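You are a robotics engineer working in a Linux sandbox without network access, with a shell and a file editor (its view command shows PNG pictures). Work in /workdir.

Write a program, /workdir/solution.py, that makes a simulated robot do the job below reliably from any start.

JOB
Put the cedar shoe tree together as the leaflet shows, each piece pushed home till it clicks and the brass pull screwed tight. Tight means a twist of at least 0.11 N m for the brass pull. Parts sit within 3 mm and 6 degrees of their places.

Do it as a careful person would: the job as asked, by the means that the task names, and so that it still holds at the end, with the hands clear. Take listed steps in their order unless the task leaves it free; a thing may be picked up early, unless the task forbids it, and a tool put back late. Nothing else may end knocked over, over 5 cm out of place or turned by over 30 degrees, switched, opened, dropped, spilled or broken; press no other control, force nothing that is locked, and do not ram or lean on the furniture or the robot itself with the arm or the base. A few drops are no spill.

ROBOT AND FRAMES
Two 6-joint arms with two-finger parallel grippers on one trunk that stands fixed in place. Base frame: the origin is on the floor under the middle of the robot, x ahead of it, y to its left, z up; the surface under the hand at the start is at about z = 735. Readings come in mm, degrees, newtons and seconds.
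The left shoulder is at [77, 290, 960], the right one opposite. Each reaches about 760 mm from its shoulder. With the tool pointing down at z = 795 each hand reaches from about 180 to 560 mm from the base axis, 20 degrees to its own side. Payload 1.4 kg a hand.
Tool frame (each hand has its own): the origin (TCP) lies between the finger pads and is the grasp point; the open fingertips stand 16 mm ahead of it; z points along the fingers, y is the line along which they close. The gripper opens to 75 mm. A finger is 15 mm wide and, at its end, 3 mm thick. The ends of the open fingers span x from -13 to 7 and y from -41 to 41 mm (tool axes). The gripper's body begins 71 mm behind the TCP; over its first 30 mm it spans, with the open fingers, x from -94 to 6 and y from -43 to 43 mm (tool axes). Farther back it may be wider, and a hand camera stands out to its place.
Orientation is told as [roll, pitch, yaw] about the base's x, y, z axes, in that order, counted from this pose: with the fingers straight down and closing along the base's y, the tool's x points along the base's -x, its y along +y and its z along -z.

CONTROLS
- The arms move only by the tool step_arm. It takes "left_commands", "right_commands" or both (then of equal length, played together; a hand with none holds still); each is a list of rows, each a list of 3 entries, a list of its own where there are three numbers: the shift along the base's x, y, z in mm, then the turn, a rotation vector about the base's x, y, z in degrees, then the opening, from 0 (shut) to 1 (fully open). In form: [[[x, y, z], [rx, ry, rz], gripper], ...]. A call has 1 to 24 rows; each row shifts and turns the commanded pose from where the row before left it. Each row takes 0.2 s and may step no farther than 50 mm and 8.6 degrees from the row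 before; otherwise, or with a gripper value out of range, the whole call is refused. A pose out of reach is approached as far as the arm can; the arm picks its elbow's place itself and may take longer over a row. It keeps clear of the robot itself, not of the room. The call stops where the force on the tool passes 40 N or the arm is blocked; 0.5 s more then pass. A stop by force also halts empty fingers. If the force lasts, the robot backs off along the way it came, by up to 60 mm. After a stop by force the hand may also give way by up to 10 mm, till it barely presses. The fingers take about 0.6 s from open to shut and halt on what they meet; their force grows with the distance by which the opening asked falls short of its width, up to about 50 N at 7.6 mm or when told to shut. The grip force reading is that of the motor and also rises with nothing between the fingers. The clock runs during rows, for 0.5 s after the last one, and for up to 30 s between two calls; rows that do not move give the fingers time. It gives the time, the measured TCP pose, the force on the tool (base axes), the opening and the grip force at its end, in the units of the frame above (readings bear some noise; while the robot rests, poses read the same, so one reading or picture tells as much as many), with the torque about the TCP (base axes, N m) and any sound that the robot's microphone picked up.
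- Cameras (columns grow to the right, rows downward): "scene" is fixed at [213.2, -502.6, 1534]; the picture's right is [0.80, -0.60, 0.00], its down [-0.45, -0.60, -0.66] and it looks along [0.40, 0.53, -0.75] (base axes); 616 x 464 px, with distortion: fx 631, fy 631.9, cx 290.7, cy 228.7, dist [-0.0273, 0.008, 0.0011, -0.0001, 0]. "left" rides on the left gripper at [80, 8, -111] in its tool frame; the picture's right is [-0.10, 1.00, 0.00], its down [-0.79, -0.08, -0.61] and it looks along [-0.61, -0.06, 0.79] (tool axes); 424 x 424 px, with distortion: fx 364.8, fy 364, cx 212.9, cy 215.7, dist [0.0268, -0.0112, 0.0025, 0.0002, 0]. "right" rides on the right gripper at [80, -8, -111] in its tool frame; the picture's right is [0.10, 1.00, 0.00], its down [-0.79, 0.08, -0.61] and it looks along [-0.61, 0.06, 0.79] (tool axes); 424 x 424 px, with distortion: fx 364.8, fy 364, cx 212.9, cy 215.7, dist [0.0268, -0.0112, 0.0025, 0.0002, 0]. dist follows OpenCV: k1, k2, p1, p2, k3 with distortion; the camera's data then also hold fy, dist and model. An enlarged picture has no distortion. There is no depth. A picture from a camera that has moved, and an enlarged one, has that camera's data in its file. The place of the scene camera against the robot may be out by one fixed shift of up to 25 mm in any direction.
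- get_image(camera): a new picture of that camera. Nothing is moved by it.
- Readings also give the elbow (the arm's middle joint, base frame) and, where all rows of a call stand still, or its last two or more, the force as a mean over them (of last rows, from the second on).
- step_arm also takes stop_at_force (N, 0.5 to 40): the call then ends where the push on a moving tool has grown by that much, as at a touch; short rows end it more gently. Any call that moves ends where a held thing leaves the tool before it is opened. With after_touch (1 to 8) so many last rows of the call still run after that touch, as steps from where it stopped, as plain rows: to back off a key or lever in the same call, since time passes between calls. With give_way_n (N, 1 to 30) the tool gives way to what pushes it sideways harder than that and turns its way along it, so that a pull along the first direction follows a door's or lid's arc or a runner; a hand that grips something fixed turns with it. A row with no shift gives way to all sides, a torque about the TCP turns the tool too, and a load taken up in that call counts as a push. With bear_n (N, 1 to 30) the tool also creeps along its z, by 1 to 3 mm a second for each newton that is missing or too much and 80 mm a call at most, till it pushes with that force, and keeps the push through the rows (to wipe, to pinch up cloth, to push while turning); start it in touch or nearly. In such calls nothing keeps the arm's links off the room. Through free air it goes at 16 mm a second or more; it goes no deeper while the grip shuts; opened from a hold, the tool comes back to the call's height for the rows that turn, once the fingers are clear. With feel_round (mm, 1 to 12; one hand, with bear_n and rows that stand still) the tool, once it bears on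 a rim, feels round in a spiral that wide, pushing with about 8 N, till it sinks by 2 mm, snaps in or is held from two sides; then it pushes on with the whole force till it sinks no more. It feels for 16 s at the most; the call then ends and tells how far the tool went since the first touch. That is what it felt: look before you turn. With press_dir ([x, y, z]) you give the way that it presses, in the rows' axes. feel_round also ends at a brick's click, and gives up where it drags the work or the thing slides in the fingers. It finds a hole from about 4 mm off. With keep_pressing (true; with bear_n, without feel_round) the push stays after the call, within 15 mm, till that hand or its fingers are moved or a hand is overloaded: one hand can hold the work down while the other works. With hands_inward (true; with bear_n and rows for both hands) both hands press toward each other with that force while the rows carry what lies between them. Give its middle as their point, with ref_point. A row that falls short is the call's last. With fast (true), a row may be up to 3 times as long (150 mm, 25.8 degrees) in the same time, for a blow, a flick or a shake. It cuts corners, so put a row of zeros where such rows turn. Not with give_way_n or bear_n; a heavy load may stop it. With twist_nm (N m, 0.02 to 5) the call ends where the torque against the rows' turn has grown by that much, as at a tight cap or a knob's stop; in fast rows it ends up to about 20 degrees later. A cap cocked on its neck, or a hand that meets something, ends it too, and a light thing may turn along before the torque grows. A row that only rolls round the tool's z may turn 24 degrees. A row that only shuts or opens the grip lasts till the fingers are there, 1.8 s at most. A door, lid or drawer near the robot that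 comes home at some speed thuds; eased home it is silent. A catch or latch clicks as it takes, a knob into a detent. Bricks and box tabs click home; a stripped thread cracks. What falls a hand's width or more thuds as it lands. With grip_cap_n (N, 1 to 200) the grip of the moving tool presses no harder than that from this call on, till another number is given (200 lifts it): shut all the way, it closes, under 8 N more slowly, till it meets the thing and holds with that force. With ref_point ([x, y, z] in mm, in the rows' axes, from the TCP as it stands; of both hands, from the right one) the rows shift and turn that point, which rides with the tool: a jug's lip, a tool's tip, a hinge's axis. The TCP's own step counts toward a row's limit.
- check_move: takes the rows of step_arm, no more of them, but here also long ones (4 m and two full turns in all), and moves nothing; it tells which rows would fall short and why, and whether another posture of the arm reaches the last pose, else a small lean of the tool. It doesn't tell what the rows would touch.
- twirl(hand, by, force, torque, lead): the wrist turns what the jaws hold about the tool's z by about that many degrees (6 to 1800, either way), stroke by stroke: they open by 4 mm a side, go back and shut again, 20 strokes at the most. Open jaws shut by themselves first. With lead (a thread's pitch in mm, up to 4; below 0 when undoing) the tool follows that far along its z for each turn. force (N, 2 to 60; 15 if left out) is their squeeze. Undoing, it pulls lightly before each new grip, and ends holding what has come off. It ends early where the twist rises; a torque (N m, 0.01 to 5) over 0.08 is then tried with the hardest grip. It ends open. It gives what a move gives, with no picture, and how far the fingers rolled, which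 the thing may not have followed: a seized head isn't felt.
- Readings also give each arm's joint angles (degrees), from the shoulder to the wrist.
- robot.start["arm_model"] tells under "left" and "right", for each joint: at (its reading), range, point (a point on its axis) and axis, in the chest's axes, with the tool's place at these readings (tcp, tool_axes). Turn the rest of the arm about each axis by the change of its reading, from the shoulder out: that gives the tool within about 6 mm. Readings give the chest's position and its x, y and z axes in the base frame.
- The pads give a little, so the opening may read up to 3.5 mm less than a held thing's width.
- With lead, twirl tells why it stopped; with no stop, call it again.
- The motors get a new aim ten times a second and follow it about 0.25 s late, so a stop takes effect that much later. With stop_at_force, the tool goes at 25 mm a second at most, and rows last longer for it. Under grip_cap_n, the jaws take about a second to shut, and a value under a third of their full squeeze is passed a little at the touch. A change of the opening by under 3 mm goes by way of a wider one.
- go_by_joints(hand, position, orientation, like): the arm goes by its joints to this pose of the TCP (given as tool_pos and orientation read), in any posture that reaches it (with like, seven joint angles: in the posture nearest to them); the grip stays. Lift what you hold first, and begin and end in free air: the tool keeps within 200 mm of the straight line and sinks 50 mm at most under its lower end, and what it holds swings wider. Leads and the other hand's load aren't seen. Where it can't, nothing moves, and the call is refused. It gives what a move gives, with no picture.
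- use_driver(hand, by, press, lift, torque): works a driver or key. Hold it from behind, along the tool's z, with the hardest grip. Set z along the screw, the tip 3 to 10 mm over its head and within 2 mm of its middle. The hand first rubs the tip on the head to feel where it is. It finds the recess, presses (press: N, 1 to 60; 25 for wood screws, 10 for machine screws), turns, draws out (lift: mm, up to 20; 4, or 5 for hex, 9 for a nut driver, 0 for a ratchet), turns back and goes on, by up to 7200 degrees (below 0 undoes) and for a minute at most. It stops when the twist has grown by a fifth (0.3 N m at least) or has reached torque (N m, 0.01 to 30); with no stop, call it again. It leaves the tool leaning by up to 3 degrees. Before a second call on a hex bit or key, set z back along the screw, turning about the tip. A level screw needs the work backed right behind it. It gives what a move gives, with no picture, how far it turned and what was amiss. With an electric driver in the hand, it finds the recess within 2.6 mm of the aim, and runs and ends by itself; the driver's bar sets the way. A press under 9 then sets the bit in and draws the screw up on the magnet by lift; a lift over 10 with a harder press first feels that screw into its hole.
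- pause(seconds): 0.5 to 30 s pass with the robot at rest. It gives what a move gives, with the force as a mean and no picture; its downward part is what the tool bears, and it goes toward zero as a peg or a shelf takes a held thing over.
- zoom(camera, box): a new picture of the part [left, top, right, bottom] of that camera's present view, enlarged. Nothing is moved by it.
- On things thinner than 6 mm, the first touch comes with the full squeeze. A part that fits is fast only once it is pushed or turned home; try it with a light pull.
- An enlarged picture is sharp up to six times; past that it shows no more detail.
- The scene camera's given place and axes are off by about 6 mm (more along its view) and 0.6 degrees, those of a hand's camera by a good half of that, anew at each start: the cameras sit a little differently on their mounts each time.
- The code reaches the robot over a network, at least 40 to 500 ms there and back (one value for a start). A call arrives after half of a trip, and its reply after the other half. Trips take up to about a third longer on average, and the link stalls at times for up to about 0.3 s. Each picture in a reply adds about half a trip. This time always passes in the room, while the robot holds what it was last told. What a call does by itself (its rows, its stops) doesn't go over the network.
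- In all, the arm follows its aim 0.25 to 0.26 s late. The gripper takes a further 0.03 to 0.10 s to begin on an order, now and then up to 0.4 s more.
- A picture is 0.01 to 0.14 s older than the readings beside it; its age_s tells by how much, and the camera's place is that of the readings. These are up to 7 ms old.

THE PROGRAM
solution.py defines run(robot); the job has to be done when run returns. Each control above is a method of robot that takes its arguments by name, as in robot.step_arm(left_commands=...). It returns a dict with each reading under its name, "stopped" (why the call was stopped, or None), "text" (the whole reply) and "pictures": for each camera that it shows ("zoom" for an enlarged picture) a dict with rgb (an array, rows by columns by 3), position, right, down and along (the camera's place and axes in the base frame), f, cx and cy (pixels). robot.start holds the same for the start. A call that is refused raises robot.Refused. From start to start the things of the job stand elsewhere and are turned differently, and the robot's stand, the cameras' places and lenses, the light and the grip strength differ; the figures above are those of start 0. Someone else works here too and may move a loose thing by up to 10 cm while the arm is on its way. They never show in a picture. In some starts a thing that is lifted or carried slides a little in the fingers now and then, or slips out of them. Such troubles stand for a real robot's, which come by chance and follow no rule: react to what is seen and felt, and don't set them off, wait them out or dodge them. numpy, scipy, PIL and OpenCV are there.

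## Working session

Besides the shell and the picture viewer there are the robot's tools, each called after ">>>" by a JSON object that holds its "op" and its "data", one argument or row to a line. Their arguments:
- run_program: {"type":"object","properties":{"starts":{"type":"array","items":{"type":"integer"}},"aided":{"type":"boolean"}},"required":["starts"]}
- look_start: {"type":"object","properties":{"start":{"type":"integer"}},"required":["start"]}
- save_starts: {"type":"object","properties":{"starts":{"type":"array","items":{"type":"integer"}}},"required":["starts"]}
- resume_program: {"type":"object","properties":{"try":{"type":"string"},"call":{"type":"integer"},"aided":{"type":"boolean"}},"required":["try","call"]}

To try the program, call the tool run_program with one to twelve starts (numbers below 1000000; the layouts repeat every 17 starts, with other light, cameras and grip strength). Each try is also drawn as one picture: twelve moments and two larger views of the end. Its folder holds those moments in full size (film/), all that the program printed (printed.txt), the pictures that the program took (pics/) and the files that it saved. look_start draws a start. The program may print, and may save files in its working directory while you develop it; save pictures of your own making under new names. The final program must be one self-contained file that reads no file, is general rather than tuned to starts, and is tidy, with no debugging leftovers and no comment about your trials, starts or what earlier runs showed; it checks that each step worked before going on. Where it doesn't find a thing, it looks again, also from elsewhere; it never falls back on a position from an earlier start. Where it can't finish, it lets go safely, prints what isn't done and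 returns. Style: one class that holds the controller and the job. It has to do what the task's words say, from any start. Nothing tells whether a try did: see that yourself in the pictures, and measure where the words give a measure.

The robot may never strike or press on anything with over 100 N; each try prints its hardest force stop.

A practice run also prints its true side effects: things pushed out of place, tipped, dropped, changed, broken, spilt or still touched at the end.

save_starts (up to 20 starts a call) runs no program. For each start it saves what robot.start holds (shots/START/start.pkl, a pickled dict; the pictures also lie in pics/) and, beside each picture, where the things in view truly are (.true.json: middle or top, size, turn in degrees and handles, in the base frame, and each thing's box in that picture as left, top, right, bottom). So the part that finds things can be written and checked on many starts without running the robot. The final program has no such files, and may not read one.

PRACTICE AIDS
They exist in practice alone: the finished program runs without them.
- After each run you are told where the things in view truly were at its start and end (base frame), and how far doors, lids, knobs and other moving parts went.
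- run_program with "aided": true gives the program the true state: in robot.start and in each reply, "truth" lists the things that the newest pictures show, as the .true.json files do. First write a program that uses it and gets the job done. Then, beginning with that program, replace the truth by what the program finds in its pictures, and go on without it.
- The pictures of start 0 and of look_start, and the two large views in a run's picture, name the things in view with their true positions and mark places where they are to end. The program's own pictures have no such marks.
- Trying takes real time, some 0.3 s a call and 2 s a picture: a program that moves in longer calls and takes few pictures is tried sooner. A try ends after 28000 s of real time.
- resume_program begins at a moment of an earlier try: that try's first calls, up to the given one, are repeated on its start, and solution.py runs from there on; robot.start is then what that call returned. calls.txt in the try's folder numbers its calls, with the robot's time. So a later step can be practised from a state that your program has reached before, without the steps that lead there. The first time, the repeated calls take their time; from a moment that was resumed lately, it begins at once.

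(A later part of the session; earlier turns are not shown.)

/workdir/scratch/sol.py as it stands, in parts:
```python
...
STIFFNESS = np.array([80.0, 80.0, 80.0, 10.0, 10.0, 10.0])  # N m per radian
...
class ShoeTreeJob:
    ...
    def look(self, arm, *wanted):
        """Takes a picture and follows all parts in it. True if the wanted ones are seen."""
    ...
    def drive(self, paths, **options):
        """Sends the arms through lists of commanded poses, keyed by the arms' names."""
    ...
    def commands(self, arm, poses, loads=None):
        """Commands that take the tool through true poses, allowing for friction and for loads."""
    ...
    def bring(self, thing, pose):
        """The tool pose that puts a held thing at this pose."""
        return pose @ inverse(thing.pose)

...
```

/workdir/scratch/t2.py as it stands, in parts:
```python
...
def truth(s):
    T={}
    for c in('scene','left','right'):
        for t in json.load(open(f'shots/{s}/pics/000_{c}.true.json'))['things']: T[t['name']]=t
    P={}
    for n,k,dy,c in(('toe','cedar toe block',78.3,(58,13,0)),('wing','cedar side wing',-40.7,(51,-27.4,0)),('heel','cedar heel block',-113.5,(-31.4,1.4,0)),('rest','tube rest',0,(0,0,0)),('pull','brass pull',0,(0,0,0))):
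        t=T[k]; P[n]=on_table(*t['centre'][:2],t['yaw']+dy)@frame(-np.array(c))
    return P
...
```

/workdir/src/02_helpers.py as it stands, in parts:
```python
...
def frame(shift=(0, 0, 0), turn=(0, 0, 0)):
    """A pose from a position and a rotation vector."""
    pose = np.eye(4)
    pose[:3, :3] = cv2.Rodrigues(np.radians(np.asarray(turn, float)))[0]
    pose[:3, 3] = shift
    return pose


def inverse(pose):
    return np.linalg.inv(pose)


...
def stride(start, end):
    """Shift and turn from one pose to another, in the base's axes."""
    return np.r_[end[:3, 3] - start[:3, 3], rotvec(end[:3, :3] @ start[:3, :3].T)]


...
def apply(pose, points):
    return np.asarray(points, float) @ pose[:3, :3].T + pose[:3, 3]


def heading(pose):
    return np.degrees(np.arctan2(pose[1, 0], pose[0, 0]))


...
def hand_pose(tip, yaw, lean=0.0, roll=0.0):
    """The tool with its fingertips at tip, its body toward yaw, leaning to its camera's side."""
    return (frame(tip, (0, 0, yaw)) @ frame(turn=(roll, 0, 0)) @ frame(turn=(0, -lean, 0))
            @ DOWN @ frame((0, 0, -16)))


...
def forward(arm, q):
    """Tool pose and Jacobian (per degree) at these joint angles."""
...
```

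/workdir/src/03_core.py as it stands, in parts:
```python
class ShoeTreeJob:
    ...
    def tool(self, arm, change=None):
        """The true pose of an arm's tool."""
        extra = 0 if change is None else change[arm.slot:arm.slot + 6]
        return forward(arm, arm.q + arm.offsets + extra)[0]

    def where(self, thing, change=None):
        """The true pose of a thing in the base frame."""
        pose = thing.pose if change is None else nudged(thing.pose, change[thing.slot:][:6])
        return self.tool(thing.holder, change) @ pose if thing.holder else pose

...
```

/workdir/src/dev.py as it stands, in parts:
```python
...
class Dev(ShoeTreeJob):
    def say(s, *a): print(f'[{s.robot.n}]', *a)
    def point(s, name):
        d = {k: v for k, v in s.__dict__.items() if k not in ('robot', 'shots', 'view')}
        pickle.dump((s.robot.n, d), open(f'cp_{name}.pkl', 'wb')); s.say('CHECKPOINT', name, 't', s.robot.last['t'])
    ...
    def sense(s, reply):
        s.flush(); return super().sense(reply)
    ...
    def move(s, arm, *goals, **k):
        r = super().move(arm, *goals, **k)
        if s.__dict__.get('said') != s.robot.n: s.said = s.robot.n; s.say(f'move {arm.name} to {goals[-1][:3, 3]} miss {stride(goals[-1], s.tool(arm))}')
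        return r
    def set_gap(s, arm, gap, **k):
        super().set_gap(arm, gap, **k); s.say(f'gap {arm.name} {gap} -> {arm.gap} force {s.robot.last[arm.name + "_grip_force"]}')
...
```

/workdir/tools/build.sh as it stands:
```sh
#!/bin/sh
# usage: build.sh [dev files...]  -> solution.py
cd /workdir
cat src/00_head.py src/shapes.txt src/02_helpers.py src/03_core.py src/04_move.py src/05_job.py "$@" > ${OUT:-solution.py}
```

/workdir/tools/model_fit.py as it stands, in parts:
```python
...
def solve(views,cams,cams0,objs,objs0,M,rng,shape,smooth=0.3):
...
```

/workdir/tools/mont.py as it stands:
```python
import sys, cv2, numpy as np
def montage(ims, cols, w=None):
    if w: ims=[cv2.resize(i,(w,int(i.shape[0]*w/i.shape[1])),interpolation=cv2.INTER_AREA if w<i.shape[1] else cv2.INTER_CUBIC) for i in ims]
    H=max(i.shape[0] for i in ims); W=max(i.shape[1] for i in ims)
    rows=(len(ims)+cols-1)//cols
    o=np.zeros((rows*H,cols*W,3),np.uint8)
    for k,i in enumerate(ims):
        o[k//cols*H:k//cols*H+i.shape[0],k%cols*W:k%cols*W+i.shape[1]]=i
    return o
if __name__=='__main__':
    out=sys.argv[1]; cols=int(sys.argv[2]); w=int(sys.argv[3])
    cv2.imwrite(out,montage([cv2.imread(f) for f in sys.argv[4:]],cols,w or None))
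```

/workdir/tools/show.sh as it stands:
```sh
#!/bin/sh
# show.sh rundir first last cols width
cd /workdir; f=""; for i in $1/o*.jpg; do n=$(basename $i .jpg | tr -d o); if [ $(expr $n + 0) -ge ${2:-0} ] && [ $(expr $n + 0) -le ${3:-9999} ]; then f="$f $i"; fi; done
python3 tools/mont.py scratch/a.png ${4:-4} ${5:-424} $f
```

>>> {"op": "resume_program", "data": {
  "try": "019_start2",
  "call": 234,
  "aided": true
}}

```text
start 2: the program ran to its end; ended at 363 s after 21 calls; force stops 0; side effects: wt toe is still touched; wt knob is still touched; picture: runs/020_start2/film.png
truly, at the start (base frame, mm): cedar toe block middle [549.0, -249.0, 761.0], turned -168.0 degrees; cedar side wing middle [442.0, -255.0, 759.0], turned -78.0 degrees; brass tube middle [459.0, -73.0, 753.0], turned -170.0 degrees; brass tube middle [498.0, -65.0, 753.0], turned -170.0 degrees; cedar heel block middle [518.0, 44.0, 760.0], turned 18.0 degrees; brass pull middle [443.0, -459.0, 749.0], turned -68.0 degrees; pivot pin middle [430.0, 128.0, 759.0], turned 180.0 degrees; last pin middle [430.0, 180.0, 773.0], turned 180.0 degrees; pin block middle [430.0, 180.0, 749.0], turned -90.0 degrees; pivot pin middle [430.0, 232.0, 759.0], turned 180.0 degrees; tube rest middle [479.0, -69.0, 744.0], turned -80.0 degrees; knurled nut middle [505.0, 175.0, 744.0], turned 180.0 degrees; tie bar middle [567.0, 175.0, 740.0], turned -88.0 degrees; shoe tree leaflet middle [690.0, -186.0, 868.0], turned -91.0 degrees
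truly, at the end (base frame, mm): cedar toe block middle [370.0, -80.0, 761.0], turned -86.0 degrees; cedar side wing middle [328.0, -83.0, 759.0], turned -92.0 degrees; brass tube middle [337.0, 9.0, 749.0], turned -166.0 degrees; brass tube middle [337.0, 9.0, 771.0], turned 14.0 degrees; cedar heel block middle [318.0, 72.0, 760.0], turned -155.0 degrees; brass pull middle [320.0, 64.0, 820.0], turned -13.0 degrees; tube rest middle [479.0, -69.0, 744.0], turned -80.0 degrees; pivot pin middle [427.0, 132.0, 759.0], turned 178.0 degrees; last pin middle [429.0, 184.0, 773.0], turned 178.0 degrees; pin block middle [429.0, 184.0, 749.0], turned -93.0 degrees; pivot pin middle [432.0, 236.0, 759.0], turned 177.0 degrees; knurled nut middle [505.0, 175.0, 744.0], turned 180.0 degrees; height ring middle [505.0, 235.0, 741.0], turned 180.0 degrees; tie bar middle [567.0, 175.0, 740.0], turned -88.0 degrees; shoe tree leaflet middle [690.0, -186.0, 868.0], turned -91.0 degrees
[235] move left to [391.1  47.9 854. ] miss [ 0.8 -1.8  0.8 -0.3 -0.1 -0.1]
[236] track left toe block: False q=[0.76] shown=0.16 n=163  
[236] detect left toe block: False  
[236] track left brass pull: True q=[1.0] shown=0.60 n=65 [-4.4  0.8  1.9  0.1  0.2 -0.1] 
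[237] move left to [412.7  39.8 804. ] miss [ 1.3 -1.8  0.7 -0.1 -0.2  0.3]
[238] track left toe block: True q=[1.0] shown=0.11 n=115 [ 3.6  3.1 -2.   0.1 -0.3  0.5] vs truth [-9.3 11.7  0. ] 
[238] track left brass pull: True q=[0.94] shown=0.58 n=66 [ 1.3  1.3  1.  -0.   0.1 -0.2] 
[239] move left to [412.3  41.1 799. ] miss [ 0.8 -0.7 -0.6 -0.1 -0.   0. ]
[242] move left to [412.3  41.1 759. ] miss [ 0.7  0.6 -0.3 -0.1 -0.1  0.1]
[243] gap left 0 -> 23.5 force 34.3
[244] track left toe block: True q=[1.0] shown=0.05 n=61 [ 1.1 -0.7  1.3  0.1 -0.1 -0. ] vs truth [-9.2 11.2  0. ] 
[244] track left brass pull held: True q=[1.0] shown=0.41 n=47 [-0.2  0.   0.7  0.1  1.5  0. ] 
[244] CHECKPOINT pull t 345.2
[245] move left to [311.9  71.1 842.8] miss [-0.5  1.2 -1.6  0.3  0.5  0.3]
[246] track left toe block: True q=[0.88] shown=0.43 n=365 [-2.9 -3.   1.4 -0.4  0.3 -0.4] vs truth [-9.1 11.1  0. ] 
[246] track left brass pull held: True q=[1.0] shown=0.41 n=47 [-0.3  0.1  0.7  0.1 -0.1 -0. ] 
[246] [ 1.3  0.  20.   0.3 -0.   0.6]
[247] move right to [ 369.9 -162.2  819.6] miss [ 0.9 -1.1 -0.1 -0.2  0.2  0. ]
[248] track right toe block: True q=[0.75, 0.81] shown=0.43 n=235 [ 4.5 -1.2  1.5 -0.   0.3  0.3] vs truth [-8.2  9.9  0. ] 
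[248] track right brass pull held: None q=[0.71] shown=0.37 n=23  
[251] move right to [ 359.1 -113.9  780.6] miss [ 0.6 -0.4 -0.  -0.  -0.2  0.1]
[252] fork miss [ 1.1  1.5 -0.3 -0.3  0.4  0.1] tip [91.2 -1.6 22.5] [0.2, 1.0, 9.6] 26.9
[253] move left to [312.6  69.4 825.3] miss [ 0.1 -0.7  0.4  0.1  0.1 -0.2]
[254] track left toe block: True q=[0.93] shown=0.34 n=291 [ 0.6 -0.9 -0.1 -0.1  0.1 -0.2] vs truth [-8.7  8.9  0. ] 
[254] track left brass pull held: True q=[1.0] shown=0.25 n=29 [-0.1  0.   0.3  0.1 -0.   0. ] 
[254] [ 0.1 -0.7  6.7  0.1 -0.1 -0.2]
[254] CHECKPOINT over t 362.3
[255] CHECKPOINT end t 362.3
```

```bash
cd /workdir; tools/show.sh runs/020_start2 244 255 3 500
cat > src/x11.py <<'E'
RESUME='/workdir/runs/020_start2/cp_end.pkl'
def experiment(j):
    R,L=j.right,j.left
    seat=frame((-68,-2.2,0)); t=j.pull
    stud=lambda z,yaw=0: frame(apply(j.where(j.toe)@seat,(-22,0,z)),(0,0,yaw))
    def at(tag):
        r=j.robot.last; T=inverse(stud(0))@j.where(t)
        j.say(tag,'pull at',T[:3,3],'tilt',np.degrees(T[:2,2]),'yaw',round(heading(T),1),'F',r['left_force'],r['left_ft_torque'],'q',L.q,'gap',L.gap)
    at('start')
    j.move(L,j.bring(t,stud(64,-30)),speed=3,corrections=2); at('64')
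    for z in 61,58,55,52:
        j.move(L,j.bring(t,stud(z,-30)),speed=3,free=False); at(z)
    j.look(L,t,j.toe); at('looked'); j.point('on')
    im=j.robot.zoom(camera='left',box=[140,120,290,270])['pictures']['zoom']['rgb']; cv2.imwrite(f'o{j.robot.n:03d}.jpg',im[...,::-1])
    for k in range(3):
        r=j.sense(j.robot.twirl(hand='left',by=360,lead=1.0,force=15,torque=0.15)); at('twirl')
        print(r['text'][-600:])
        L.command=L.read
        im=j.robot.zoom(camera='left',box=[140,120,290,270])['pictures']['zoom']['rgb']; cv2.imwrite(f'o{j.robot.n:03d}.jpg',im[...,::-1])
E
tools/build.sh src/dev.py src/xlib.py src/x11.py
```

```text
(no output)
```

View /workdir/scratch/a.png

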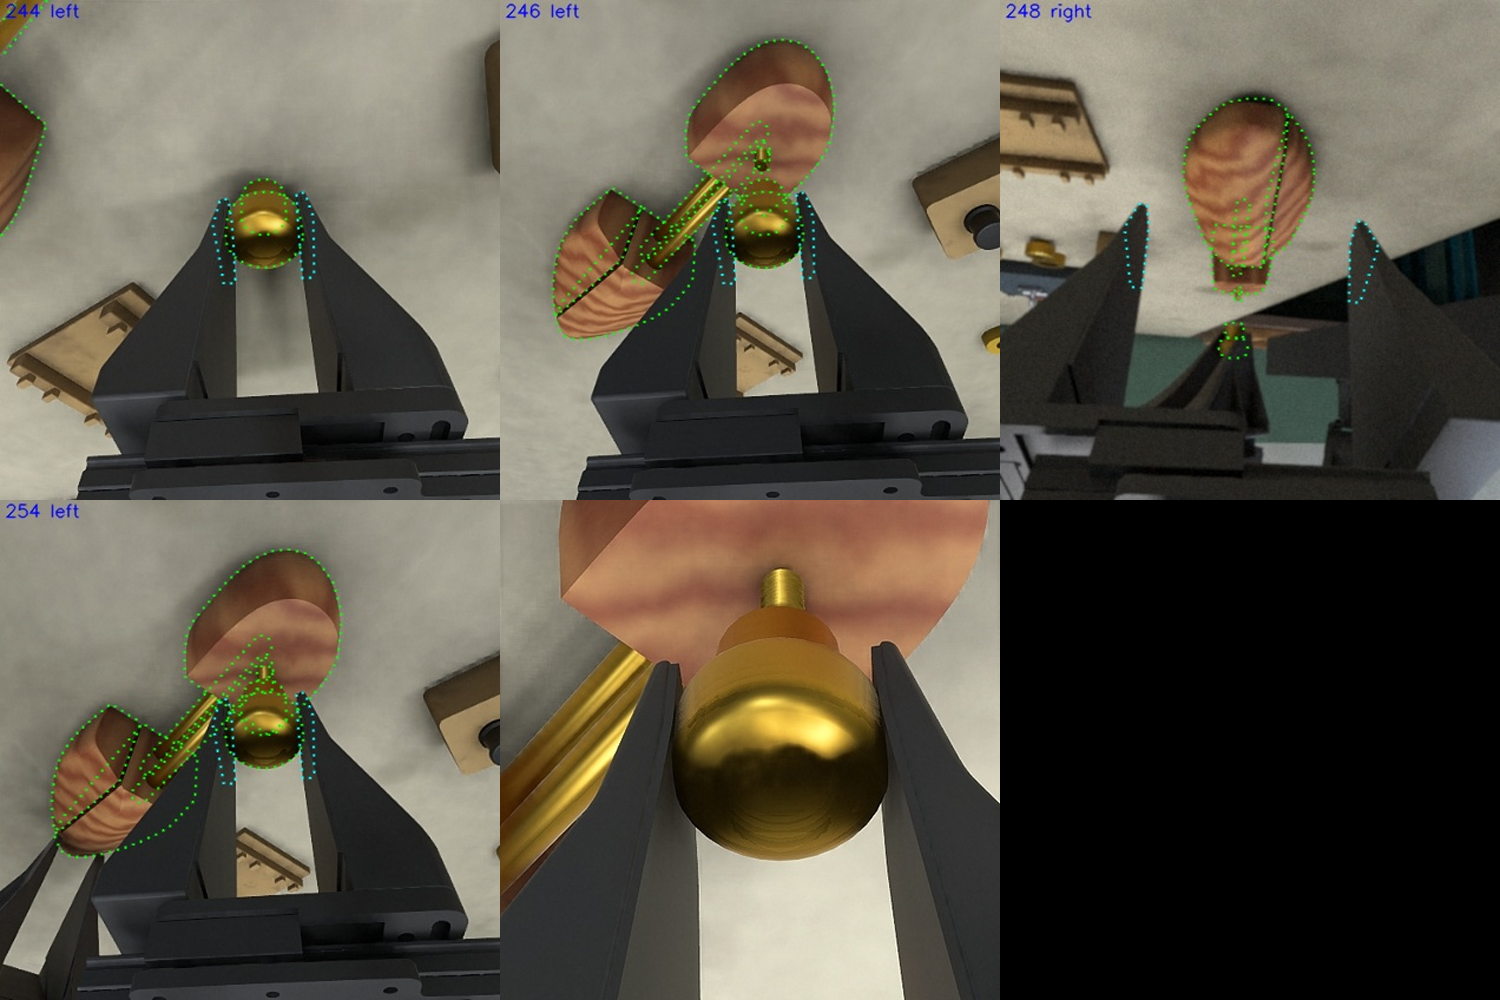

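>>> {"op": "resume_program", "data": {
  "try": "020_start2",
  "call": 255,
  "aided": true
}}

```text
start 2: the program ran to its end; ended at 567 s after 14 calls; force stops 0; side effects: wt toe is still touched; picture: runs/021_start2/film.png
truly, at the start (base frame, mm): cedar toe block middle [549.0, -249.0, 761.0], turned -168.0 degrees; cedar side wing middle [442.0, -255.0, 759.0], turned -78.0 degrees; brass tube middle [459.0, -73.0, 753.0], turned -170.0 degrees; brass tube middle [498.0, -65.0, 753.0], turned -170.0 degrees; cedar heel block middle [518.0, 44.0, 760.0], turned 18.0 degrees; brass pull middle [443.0, -459.0, 749.0], turned -68.0 degrees; pivot pin middle [430.0, 128.0, 759.0], turned 180.0 degrees; last pin middle [430.0, 180.0, 773.0], turned 180.0 degrees; pin block middle [430.0, 180.0, 749.0], turned -90.0 degrees; pivot pin middle [430.0, 232.0, 759.0], turned 180.0 degrees; tube rest middle [479.0, -69.0, 744.0], turned -80.0 degrees; knurled nut middle [505.0, 175.0, 744.0], turned 180.0 degrees; tie bar middle [567.0, 175.0, 740.0], turned -88.0 degrees; shoe tree leaflet middle [690.0, -186.0, 868.0], turned -91.0 degrees
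truly, at the end (base frame, mm): cedar toe block middle [369.0, -79.0, 761.0], turned -87.0 degrees; cedar side wing middle [327.0, -82.0, 759.0], turned -91.0 degrees; brass tube middle [336.0, 10.0, 749.0], turned -166.0 degrees; brass tube middle [336.0, 10.0, 771.0], turned 14.0 degrees; cedar heel block middle [317.0, 73.0, 760.0], turned -156.0 degrees; brass pull middle [319.0, 65.0, 806.0], turned -124.0 degrees; tube rest middle [479.0, -69.0, 744.0], turned -80.0 degrees; pivot pin middle [427.0, 132.0, 759.0], turned 178.0 degrees; last pin middle [429.0, 184.0, 773.0], turned 178.0 degrees; pin block middle [429.0, 184.0, 749.0], turned -93.0 degrees; pivot pin middle [432.0, 236.0, 759.0], turned 177.0 degrees; knurled nut middle [505.0, 175.0, 744.0], turned 180.0 degrees; height ring middle [505.0, 235.0, 741.0], turned 180.0 degrees; tie bar middle [567.0, 175.0, 740.0], turned -88.0 degrees; shoe tree leaflet middle [690.0, -186.0, 868.0], turned -91.0 degrees
12.4] gap 23.5
[262] CHECKPOINT on t 370.6
  [264] twirl: fingers rolled: 112.0 | strokes: 4 
[264] twirl pull at [ 7.7 -9.1 46.2] tilt [-3.6  1.1] yaw -168.7 F [-0.2, 0.2, -0.3] [-0.03, -0.02, 0.01] q [  50.2   22.4  120.3   31.8   88.7 -117.6] gap 75.0
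inger_gap: 75.0
left_grip_force: 0.1
left_joint angles: [50.2, 22.5, 0.0, 120.2, 31.8, 88.7, -117.6]
left_elbow: [136.9, 207.1, 1204.1]
right_tool_pos: [367.1, -118.7, 771.5]
right_orientation: [-3.7, -36.5, 106.8]
right_force: [0.7, 0.2, 9.5]
right_mean force: [0.16, -0.38, 9.48]
right_ft_torque: [0.06, 0.04, 0.0]
right_finger_gap: 27.0
right_grip_force: 2.7
right_joint angles: [20.4, 30.4, 0.0, 119.9, 22.5, 53.9, -82.8]
right_elbow: [203.9, -246.1, 1188.0]
chest position: [0.1, 0.0, 959.9]
chest axes: [[1.0, 0.0, 0.0001], [0.0, 1.0, 0.0], [-0.0001, 0.0, 1.0]]
fingers rolled: 112.0
strokes: 4
  [266] twirl: fingers rolled: 2.0 | strokes: 2 
[266] twirl pull at [ 6.5 -8.3 46. ] tilt [-3.8  1.2] yaw -168.7 F [0.7, 0.0, 0.4] [0.03, -0.01, 0.03] q [  50.4   22.1  121.    31.3   88.9 -117.5] gap 74.9
inger_gap: 74.9
left_grip_force: 0.0
left_joint angles: [50.4, 22.1, 0.0, 120.9, 31.4, 88.9, -117.6]
left_elbow: [136.0, 208.2, 1205.0]
right_tool_pos: [366.8, -118.7, 771.3]
right_orientation: [-3.6, -36.6, 106.8]
right_force: [0.0, -0.6, 9.3]
right_mean force: [0.17, -0.3, 9.16]
right_ft_torque: [0.06, 0.03, -0.04]
right_finger_gap: 27.0
right_grip_force: 3.1
right_joint angles: [20.4, 30.4, 0.0, 119.9, 22.5, 53.9, -82.8]
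right_elbow: [203.9, -246.1, 1188.0]
chest position: [0.1, 0.0, 959.9]
chest axes: [[1.0, 0.0, 0.0001], [0.0, 1.0, 0.0], [-0.0001, 0.0, 1.0]]
fingers rolled: 2.0
strokes: 2
  [268] twirl: fingers rolled: 3.0 | strokes: 3 
[268] twirl pull at [ 0.8 -2.  36.6] tilt [-3.  -0.9] yaw -169.1 F [-1.1, 0.4, 0.9] [0.03, 0.02, 0.0] q [  50.9   23.6  121.4   31.5   89.6 -117.3] gap 75.0
er_gap: 75.0
left_grip_force: 0.0
left_joint angles: [50.9, 23.7, 0.0, 121.3, 31.4, 89.7, -117.4]
left_elbow: [138.9, 202.0, 1202.2]
right_tool_pos: [366.9, -119.0, 771.1]
right_orientation: [-3.5, -36.5, 106.7]
right_force: [-0.6, -0.3, 10.8]
right_mean force: [-0.17, -0.74, 10.68]
right_ft_torque: [0.0, 0.04, 0.03]
right_finger_gap: 27.1
right_grip_force: 3.5
right_joint angles: [20.4, 30.5, 0.0, 119.9, 22.5, 53.9, -82.8]
right_elbow: [203.9, -246.1, 1188.0]
chest position: [0.1, 0.0, 959.9]
chest axes: [[1.0, 0.0, 0.0001], [0.0, 1.0, 0.0], [-0.0001, 0.0, 1.0]]
fingers rolled: 3.0
strokes: 3
[269] CHECKPOINT end t 566.9
```

```bash
cd /workdir; head -16 runs/021_start2/printed.txt; tail -14 runs/021_start2/calls.txt; tools/show.sh runs/021_start2 262 269 3 420
```

```text
[255] start pull at [-0.3 -0.7 68.7] tilt [-0.1 -0. ] yaw -30.2 F [-0.2, 0.1, -0.7] [0.03, 0.01, 0.03] q [ 41.6  30.5 100.5  44.3  87.9  12.4] gap 23.5
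[257] move left to [312.7  68.5 821. ] miss [-0.6 -0.3 -0.1  0.3 -0.2 -0. ]
[257] 64 pull at [-0.5 -0.2 63.9] tilt [-0.2 -0.3] yaw -30.0 F [-0.2, 1.2, -0.4] [0.02, -0.01, -0.02] q [ 41.7  31.  100.9  43.4  88.1  12.6] gap 23.5
[258] move left to [312.7  68.5 818. ] miss [-0.1  0.4 -0.1  0.1  0.2  0.2]
[258] 61 pull at [-0.1  0.4 60.9] tilt [ 0.2 -0.1] yaw -29.8 F [-0.6, 0.7, -0.9] [0.02, -0.01, 0.0] q [ 41.4  31.4 101.   43.   87.7  12.5] gap 23.5
[259] move left to [312.7  68.5 815. ] miss [-0.1  0.3 -0.7  0.1 -0.2 -0.2]
[259] 58 pull at [-0.   0.4 57.3] tilt [-0.2 -0.1] yaw -30.2 F [0.3, 0.1, -0.7] [0.06, 0.03, 0.02] q [ 41.5  31.6 101.6  42.   88.   12.2] gap 23.5
[260] move left to [312.7  68.5 812. ] miss [ 0.6  0.8 -0.1  0.2 -0.1  0.2]
[260] 55 pull at [ 0.6  0.9 54.9] tilt [-0.1 -0.2] yaw -29.8 F [-0.6, 0.0, 1.5] [-0.01, -0.05, 0.0] q [ 41.4  32.  101.7  41.7  88.   12.5] gap 23.5
[261] move left to [312.7  68.5 809. ] miss [-0.2 -0.3  2.5  0.2 -0.1 -0.1]
[261] 52 pull at [-0.1 -0.2 54.5] tilt [-0.1 -0.2] yaw -30.1 F [-0.2, 0.2, 2.2] [0.04, 0.03, 0.03] q [ 41.6  32.1 101.6  41.6  88.   12.4] gap 23.5
[262] track left toe block: True q=[0.9] shown=0.33 n=285 [-0.2 -0.8 -0.5 -0.1  0.1  0.1] vs truth [-8.6  8.9  0. ] 
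[262] track left brass pull held: True q=[0.93] shown=0.27 n=31 [-0.   0.   0.1  0.1  0.   0. ] 
[262] looked pull at [ 0.4 -0.3 55. ] tilt [-0.2 -0.2] yaw -30.1 F [-0.2, 0.2, 2.2] [0.04, 0.03, 0.03] q [ 41.7  32.  101.7  41.6  88.   12.4] gap 23.5
[262] CHECKPOINT on t 370.6
  [264] twirl: fingers rolled: 112.0 | strokes: 4 
256 364.2 s step_arm
257 365.4 s step_arm
258 366.8 s step_arm
259 368.0 s step_arm
260 369.2 s step_arm
261 370.6 s step_arm
262 370.7 s get_image
263 371.0 s zoom
264 434.9 s twirl
265 435.0 s zoom
266 497.5 s twirl
267 497.6 s zoom
268 566.9 s twirl
269 567.0 s zoom
```

View /workdir/scratch/a.png

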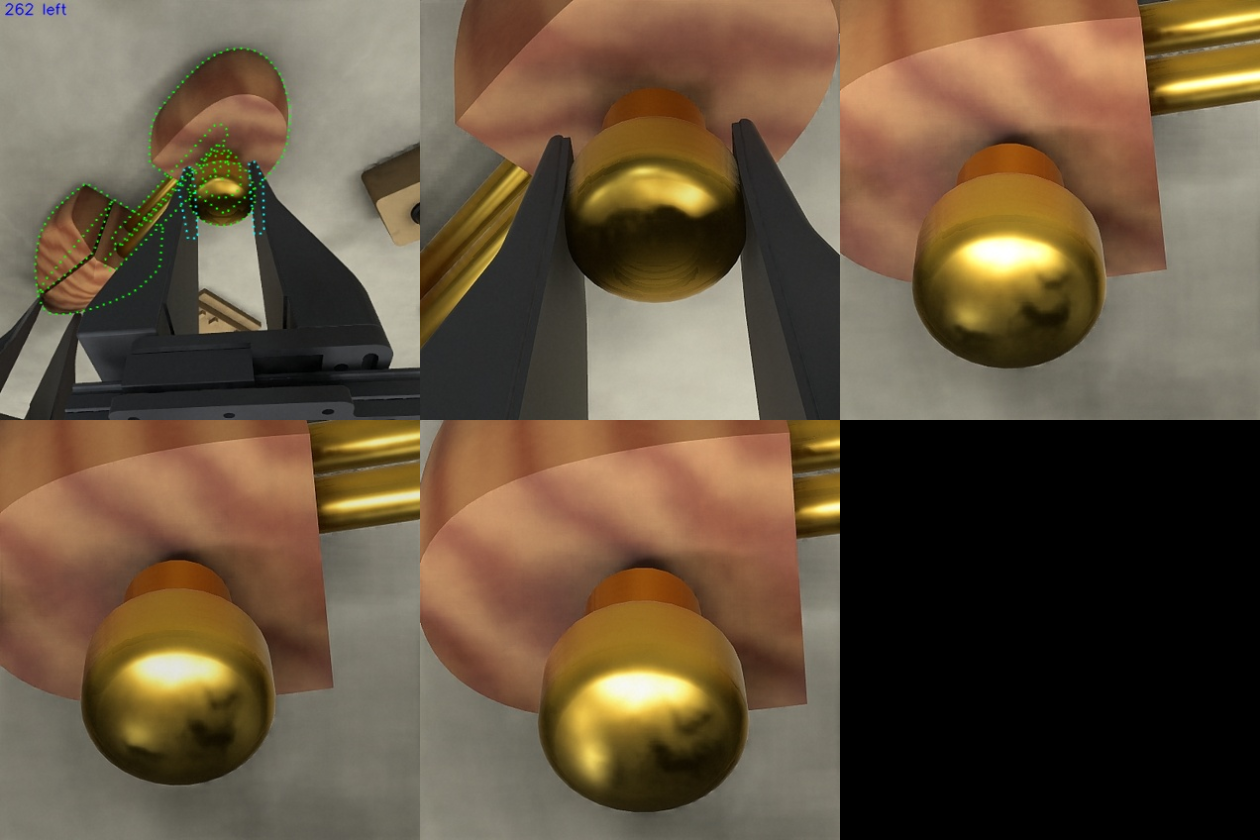

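```bash
cd /workdir; cat > src/x12.py <<'E'
RESUME='/workdir/runs/021_start2/cp_on.pkl'
def experiment(j):
    R,L=j.right,j.left
    seat=frame((-68,-2.2,0)); t=j.pull
    def grip(yaw,z): return hand_pose(apply(j.where(j.toe)@seat,(-22,0,z)),yaw)
    def turn(a,b,z,press):
        yaws=np.linspace(a,b,2+int(abs(a-b)/8))[1:]
        poses=[grip(y,z) for y in yaws]; n=len(poses)
        path=j.commands(L,poses,[(np.array([0,0,-press*min(1,(i+1)/2,(n-1-i)/2)]),p[:3,3]) for i,p in enumerate(poses)])
        j.drive({'left':path+path[-1:]*3})
        r=j.robot.last; lag=L.aim-L.q
        np.set_printoptions(precision=2)
        J=forward(L,L.q)[1]; w=np.linalg.solve((J*np.array([[57.3/1000]]*3+[[1]]*3)).T,np.radians(lag)*STIFFNESS)
        tr=j.robot.truth.get('brass pull',{})
        j.say('miss',stride(poses[-1],j.tool(L)),'T',r['left_ft_torque'][2],'F',r['left_mean force'],'w',w,'gap',L.gap,r['left_grip_force'])
    j.set_gap(L,0,grip_cap_n=10)
    turn(-30,-110,63,2)
    t.holder=None; t.pose=None
    for k in range(18):
        j.set_gap(L,33)
        turn(-110,50,60,0)
        if k%4==0:
            j.look(L,j.toe); j.say(j.robot.truth['brass pull'])
            j.point(f'k{k}')
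        j.set_gap(L,0,grip_cap_n=10)
        turn(50,-110,60,2)
    im=j.robot.zoom(camera='left',box=[140,120,290,270])['pictures']['zoom']['rgb']; cv2.imwrite(f'o{j.robot.n:03d}.jpg',im[...,::-1])
E
tools/build.sh src/dev.py src/xlib.py src/x12.py
```

```text
(no output)
```

>>> {"op": "resume_program", "data": {
  "try": "021_start2",
  "call": 262,
  "aided": true
}}

```text
start 2: the program ran to its end; ended at 636 s after 101 calls; force stops 0; side effects: wt toe is still touched; wt knob is still touched; picture: runs/022_start2/film.png
truly, at the start (base frame, mm): cedar toe block middle [549.0, -249.0, 761.0], turned -168.0 degrees; cedar side wing middle [442.0, -255.0, 759.0], turned -78.0 degrees; brass tube middle [459.0, -73.0, 753.0], turned -170.0 degrees; brass tube middle [498.0, -65.0, 753.0], turned -170.0 degrees; cedar heel block middle [518.0, 44.0, 760.0], turned 18.0 degrees; brass pull middle [443.0, -459.0, 749.0], turned -68.0 degrees; pivot pin middle [430.0, 128.0, 759.0], turned 180.0 degrees; last pin middle [430.0, 180.0, 773.0], turned 180.0 degrees; pin block middle [430.0, 180.0, 749.0], turned -90.0 degrees; pivot pin middle [430.0, 232.0, 759.0], turned 180.0 degrees; tube rest middle [479.0, -69.0, 744.0], turned -80.0 degrees; knurled nut middle [505.0, 175.0, 744.0], turned 180.0 degrees; tie bar middle [567.0, 175.0, 740.0], turned -88.0 degrees; shoe tree leaflet middle [690.0, -186.0, 868.0], turned -91.0 degrees
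truly, at the end (base frame, mm): cedar toe block middle [372.0, -74.0, 761.0], turned -40.0 degrees; cedar side wing middle [330.0, -72.0, 759.0], turned -47.0 degrees; brass tube middle [350.0, 18.0, 749.0], turned -173.0 degrees; brass tube middle [350.0, 18.0, 771.0], turned 7.0 degrees; cedar heel block middle [339.0, 82.0, 760.0], turned -162.0 degrees; brass pull middle [340.0, 75.0, 800.0], turned -20.0 degrees; pivot pin middle [427.0, 132.0, 759.0], turned 178.0 degrees; tube rest middle [479.0, -69.0, 744.0], turned -80.0 degrees; last pin middle [429.0, 184.0, 773.0], turned 178.0 degrees; pin block middle [429.0, 184.0, 749.0], turned -93.0 degrees; pivot pin middle [432.0, 236.0, 759.0], turned 177.0 degrees; knurled nut middle [505.0, 175.0, 744.0], turned 180.0 degrees; height ring middle [505.0, 235.0, 741.0], turned 180.0 degrees; tie bar middle [567.0, 175.0, 740.0], turned -88.0 degrees; shoe tree leaflet middle [690.0, -186.0, 868.0], turned -91.0 degrees
yaw': 159.0, 'tilt': 0, 'foot_top_z': [786.0, 815.0]}
[333] CHECKPOINT k12 t 556.1
[334] gap left 0 -> 23.8 force 14.8
[336] miss [ 0.18  1.62  3.99  1.3  -0.13  0.64] T 0.06 F [1.34, -0.28, 1.24] w [-6.08  8.49 -1.74 -2.33 -1.67 -0.53] gap 23.8 15.0
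[337] gap left 33 -> 32.8 force 0.1
[339] miss [ 4.32 -1.69  3.16 -0.13  0.15 -0.57] T -0.07 F [1.0, -0.89, 0.03] w [-12.78   8.11  -1.46  -2.16  -3.19   1.  ] gap 32.8 0.1
[340] gap left 0 -> 24.0 force 7.0
[341] miss [-0.47 -3.27  1.94 -0.03  0.09  0.12] T 0.03 F [1.44, -2.29, 0.1] w [-4.15  6.84 -0.47 -1.69 -1.2  -0.34] gap 24.0 7.3
[342] gap left 33 -> 33.0 force 0.1
[343] miss [ 2.59 -2.63  3.72 -0.19  0.06 -0.67] T -0.01 F [2.01, -1.4, -0.56] w [-9.09  7.23 -1.63 -1.87 -2.35  0.76] gap 33.0 0.1
[344] gap left 0 -> 23.8 force 14.1
[345] miss [ 2.76 -3.14  3.91 -0.19 -0.59  0.14] T 0.09 F [2.16, -2.65, 0.01] w [-4.22  5.55 -1.28 -1.42 -1.11 -0.31] gap 23.8 11.3
[346] gap left 33 -> 32.8 force 0.0
[348] miss [ 4.12 -1.45  1.99  0.09  0.07 -0.39] T 0.01 F [1.05, -0.52, -0.47] w [-12.     8.25  -0.78  -2.15  -3.01   0.9 ] gap 32.8 0.0
[349] gap left 0 -> 23.8 force 14.7
[350] miss [ 3.54 -0.09  3.16  0.37 -0.8   0.3 ] T 0.09 F [1.88, -0.54, 0.32] w [-3.66  3.94 -0.59 -1.13 -0.85 -0.29] gap 23.8 11.6
[351] gap left 33 -> 32.8 force 0.2
[353] miss [ 4.61 -1.18  2.7   0.09  0.09 -0.59] T -0.02 F [0.76, -0.72, -0.22] w [-13.41   8.56  -1.34  -2.3   -3.34   1.03] gap 32.8 0.0
[354] track left toe block: True q=[0.73, 0.74] shown=0.27 n=317 [-0.66  3.79  0.1   0.34 -0.16 -2.05] vs truth [-9.8   6.99  0.  ] 
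[354] {'name': 'brass pull', 'centre': [331.0, 69.0, 800.0], 'size': [25.0, 25.0, 29.0], 'yaw': -16.0, 'tilt': 0, 'foot_top_z': [785.0, 814.0]}
[354] CHECKPOINT k16 t 613.3
[355] gap left 0 -> 24.0 force 7.0
  [356] step_arm: stopped in row 24 (left hand): the held thing left the tool; the commanded pose is now the measured one stopped in row 24 (left hand): the held thing left the tool; the commanded pose is now the measured one
[356] miss [-0.65 -8.22  2.26 -1.71  0.34 -0.76] T 0.04 F [1.41, -2.46, -0.46] w [-1.32  2.81 -0.49 -0.47 -0.54 -0.04] gap 0.0 8.0
[357] gap left 33 -> 33.0 force 0.1
[359] miss [ 2.78  0.82  0.47 -0.47  0.2   0.13] T -0.03 F [0.8, -0.59, -0.43] w [-4.31  0.9   1.09 -0.23 -1.05  0.34] gap 33.0 0.0
[360] gap left 0 -> 24.2 force 6.9
[362] miss [ 1.79  2.98  0.05  0.52 -0.41  0.77] T 0.0 F [0.5, 0.04, 0.09] w [-0.92 -0.22  1.36 -0.13 -0.09 -0.18] gap 24.1 6.4
[363] CHECKPOINT end t 635.6
```

```bash
cd /workdir; grep -v "gap left" runs/022_start2/printed.txt | cut -c1-230
```

```text
[264] miss [ 1.05 -1.97 -0.33 -0.38 -0.04  0.14] T 0.02 F [2.34, -1.58, -0.93] w [-2.23  2.37  1.25 -0.59 -0.53 -0.17] gap 23.9 14.1
[267] miss [ 1.37 -0.8   1.89 -0.33 -0.31  0.14] T 0.01 F [-0.14, 0.12, -0.27] w [ 1.07  0.41  0.31 -0.03  0.2  -0.04] gap 32.9 0.0
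[268] track left toe block: True q=[0.75, 0.75] shown=0.27 n=317 [-0.26  1.59  0.57  0.02 -0.13  0.28] vs truth [-8.71  9.05  0.  ] 
[268] {'name': 'brass pull', 'centre': [320.0, 64.0, 806.0], 'size': [25.0, 25.0, 29.0], 'yaw': -93.0, 'tilt': 0, 'foot_top_z': [791.0, 820.0]}
[268] CHECKPOINT k0 t 382.7
[270] miss [ 1.57 -0.97  2.84 -0.27  0.01  0.35] T 0.04 F [1.1, -1.42, 0.74] w [-3.37  2.69 -0.79 -0.75 -0.89 -0.21] gap 23.8 14.8
[273] miss [ 1.29  0.    0.83 -0.27 -0.08  0.06] T 0.01 F [0.02, 0.1, -0.27] w [-0.51  0.67  0.88 -0.1  -0.18  0.08] gap 32.8 0.0
[276] miss [ 1.3  -1.45  1.59 -0.43 -0.45  0.07] T 0.06 F [-0.05, 0.5, 0.13] w [ 0.92 -0.96  0.55  0.23  0.26 -0.04] gap 23.8 11.0
[279] miss [ 1.27  0.88  1.14 -0.27 -0.08  0.16] T -0.02 F [0.66, -0.39, 0.28] w [ 0.55 -0.66  0.73  0.18  0.1  -0.  ] gap 32.8 0.1
[282] miss [ 1.61 -1.36  2.35 -0.18 -0.33  0.15] T 0.05 F [1.17, -0.92, 0.52] w [-1.78  2.07 -0.21 -0.57 -0.46 -0.16] gap 24.0 7.3
[285] miss [ 1.82 -0.68  0.83 -0.19 -0.13 -0.15] T -0.02 F [0.6, -0.94, -0.26] w [-2.51  2.43  0.73 -0.54 -0.67  0.24] gap 33.0 0.0
[288] miss [ 2.   -0.48  2.72  0.14 -0.34  0.33] T 0.03 F [0.91, -0.35, 0.78] w [-3.3   3.62 -0.55 -1.01 -0.83 -0.26] gap 23.9 12.0
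[291] miss [ 2.63 -1.66  0.64 -0.13 -0.05 -0.25] T 0.01 F [0.65, -0.65, 0.07] w [-6.33  5.36  0.63 -1.26 -1.62  0.51] gap 32.9 0.1
[292] track left toe block: True q=[0.75, 0.75] shown=0.27 n=318 [-0.38  0.67  0.42 -0.01 -0.17 -0.41] vs truth [-8.73  8.07  0.  ] 
[292] {'name': 'brass pull', 'centre': [321.0, 65.0, 804.0], 'size': [25.0, 25.0, 29.0], 'yaw': -7.0, 'tilt': 0, 'foot_top_z': [789.0, 818.0]}
[292] CHECKPOINT k4 t 442.3
[295] miss [ 0.92 -0.01  1.68 -0.01 -0.27  0.04] T 0.03 F [1.6, -0.69, 0.7] w [-0.2   0.03  0.31 -0.09 -0.04 -0.07] gap 23.9 14.1
[298] miss [ 2.74 -1.23  0.73 -0.25 -0.13 -0.14] T 0.02 F [0.74, -0.58, -0.39] w [-4.75  3.75  0.75 -0.86 -1.2   0.39] gap 32.9 0.0
[300] miss [ 1.33 -0.71  1.22  0.21 -0.26  0.23] T 0.03 F [1.78, -0.52, 0.09] w [-3.13  4.    0.33 -1.08 -0.78 -0.26] gap 23.9 14.6
[303] miss [ 1.94 -0.73  0.84 -0.24 -0.14 -0.04] T 0.0 F [0.63, -0.66, -0.48] w [-2.34  2.22  0.78 -0.48 -0.62  0.21] gap 32.9 0.1
[306] miss [ 1.6  -0.02  1.7   0.11 -0.2  -0.07] T 0.03 F [0.76, 0.17, 0.2] w [-2.4   2.03  0.1  -0.62 -0.58 -0.13] gap 24.0 7.1
[309] miss [ 2.64 -1.52 -0.05 -0.26 -0.1  -0.54] T -0.03 F [0.33, -0.33, 0.01] w [-5.76  4.44  1.25 -0.99 -1.44  0.52] gap 33.0 0.1
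[311] miss [ 2.1  -0.23  1.88  0.08 -0.28 -0.17] T 0.11 F [0.98, -0.09, 0.0] w [-2.6   2.1   0.03 -0.65 -0.61 -0.12] gap 23.9 11.6
[313] miss [ 2.91 -0.27  2.15 -0.33 -0.05 -0.24] T -0.02 F [0.91, -0.71, 0.24] w [-4.83  2.59 -0.15 -0.7  -1.21  0.42] gap 32.9 0.1
[314] track left toe block: True q=[0.76, 0.76] shown=0.27 n=317 [-0.33  0.84 -0.25 -0.05 -0.06 -0.73] vs truth [-8.75  8.06  0.  ] 
[314] {'name': 'brass pull', 'centre': [323.0, 66.0, 802.0], 'size': [25.0, 25.0, 29.0], 'yaw': 77.0, 'tilt': 0, 'foot_top_z': [787.0, 817.0]}
[314] CHECKPOINT k8 t 499.9
[317] miss [-0.3   0.15  4.04  0.27  0.1  -0.19] T 0.05 F [0.81, -0.39, 2.08] w [-1.95  2.44 -1.51 -0.74 -0.64 -0.12] gap 23.8 13.4
[320] miss [ 3.2  -2.17  2.53 -0.22  0.07 -0.45] T -0.04 F [0.77, -0.61, -0.22] w [-9.35  6.86 -0.78 -1.74 -2.38  0.75] gap 32.8 0.0
[322] miss [ 0.59  0.73  3.69  0.52 -0.09 -0.3 ] T 0.03 F [1.76, -1.45, 0.41] w [-2.65  3.04 -1.24 -0.93 -0.75 -0.14] gap 23.8 12.3
[324] miss [ 2.31 -1.36  2.23 -0.2  -0.07 -0.45] T 0.02 F [2.37, -1.64, -0.84] w [-5.42  4.31 -0.36 -1.08 -1.4   0.48] gap 32.8 0.1
[326] miss [ 0.52 -0.07  3.32  0.65 -0.04 -0.31] T 0.01 F [1.76, -1.01, 0.83] w [-4.45  5.8  -1.22 -1.6  -1.23 -0.25] gap 23.8 13.0
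[328] miss [ 3.72 -2.26  3.66  0.    0.01 -0.46] T 0.0 F [2.17, -1.49, -0.45] w [-11.2    8.48  -1.83  -2.23  -2.85   0.86] gap 32.8 0.1
[330] miss [ 1.91  1.28  4.6   1.02 -0.17 -0.23] T 0.04 F [1.33, 0.05, 0.07] w [-6.54  7.23 -2.07 -2.05 -1.72 -0.33] gap 23.9 12.3
[332] miss [ 2.41 -1.87  2.72 -0.29  0.01 -0.64] T -0.04 F [1.89, -1.2, -0.84] w [-6.88  5.21 -0.72 -1.32 -1.77  0.62] gap 32.9 0.0
[333] track left toe block: True q=[0.77, 0.77] shown=0.27 n=318 [-0.42  0.88  0.31  0.04 -0.05 -0.81] vs truth [-8.76  8.04  0.  ] 
[333] {'name': 'brass pull', 'centre': [325.0, 67.0, 800.0], 'size': [25.0, 25.0, 29.0], 'yaw': 159.0, 'tilt': 0, 'foot_top_z': [786.0, 815.0]}
[333] CHECKPOINT k12 t 556.1
[336] miss [ 0.18  1.62  3.99  1.3  -0.13  0.64] T 0.06 F [1.34, -0.28, 1.24] w [-6.08  8.49 -1.74 -2.33 -1.67 -0.53] gap 23.8 15.0
[339] miss [ 4.32 -1.69  3.16 -0.13  0.15 -0.57] T -0.07 F [1.0, -0.89, 0.03] w [-12.78   8.11  -1.46  -2.16  -3.19   1.  ] gap 32.8 0.1
[341] miss [-0.47 -3.27  1.94 -0.03  0.09  0.12] T 0.03 F [1.44, -2.29, 0.1] w [-4.15  6.84 -0.47 -1.69 -1.2  -0.34] gap 24.0 7.3
[343] miss [ 2.59 -2.63  3.72 -0.19  0.06 -0.67] T -0.01 F [2.01, -1.4, -0.56] w [-9.09  7.23 -1.63 -1.87 -2.35  0.76] gap 33.0 0.1
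[345] miss [ 2.76 -3.14  3.91 -0.19 -0.59  0.14] T 0.09 F [2.16, -2.65, 0.01] w [-4.22  5.55 -1.28 -1.42 -1.11 -0.31] gap 23.8 11.3
[348] miss [ 4.12 -1.45  1.99  0.09  0.07 -0.39] T 0.01 F [1.05, -0.52, -0.47] w [-12.     8.25  -0.78  -2.15  -3.01   0.9 ] gap 32.8 0.0
[350] miss [ 3.54 -0.09  3.16  0.37 -0.8   0.3 ] T 0.09 F [1.88, -0.54, 0.32] w [-3.66  3.94 -0.59 -1.13 -0.85 -0.29] gap 23.8 11.6
[353] miss [ 4.61 -1.18  2.7   0.09  0.09 -0.59] T -0.02 F [0.76, -0.72, -0.22] w [-13.41   8.56  -1.34  -2.3   -3.34   1.03] gap 32.8 0.0
[354] track left toe block: True q=[0.73, 0.74] shown=0.27 n=317 [-0.66  3.79  0.1   0.34 -0.16 -2.05] vs truth [-9.8   6.99  0.  ] 
[354] {'name': 'brass pull', 'centre': [331.0, 69.0, 800.0], 'size': [25.0, 25.0, 29.0], 'yaw': -16.0, 'tilt': 0, 'foot_top_z': [785.0, 814.0]}
[354] CHECKPOINT k16 t 613.3
  [356] step_arm: stopped in row 24 (left hand): the held thing left the tool; the commanded pose is now the measured one stopped in row 24 (left hand): the held thing left the tool; the commanded pose is now the measured one
[356] miss [-0.65 -8.22  2.26 -1.71  0.34 -0.76] T 0.04 F [1.41, -2.46, -0.46] w [-1.32  2.81 -0.49 -0.47 -0.54 -0.04] gap 0.0 8.0
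[359] miss [ 2.78  0.82  0.47 -0.47  0.2   0.13] T -0.03 F [0.8, -0.59, -0.43] w [-4.31  0.9   1.09 -0.23 -1.05  0.34] gap 33.0 0.0
[362] miss [ 1.79  2.98  0.05  0.52 -0.41  0.77] T 0.0 F [0.5, 0.04, 0.09] w [-0.92 -0.22  1.36 -0.13 -0.09 -0.18] gap 24.1 6.4
[363] CHECKPOINT end t 635.6
```

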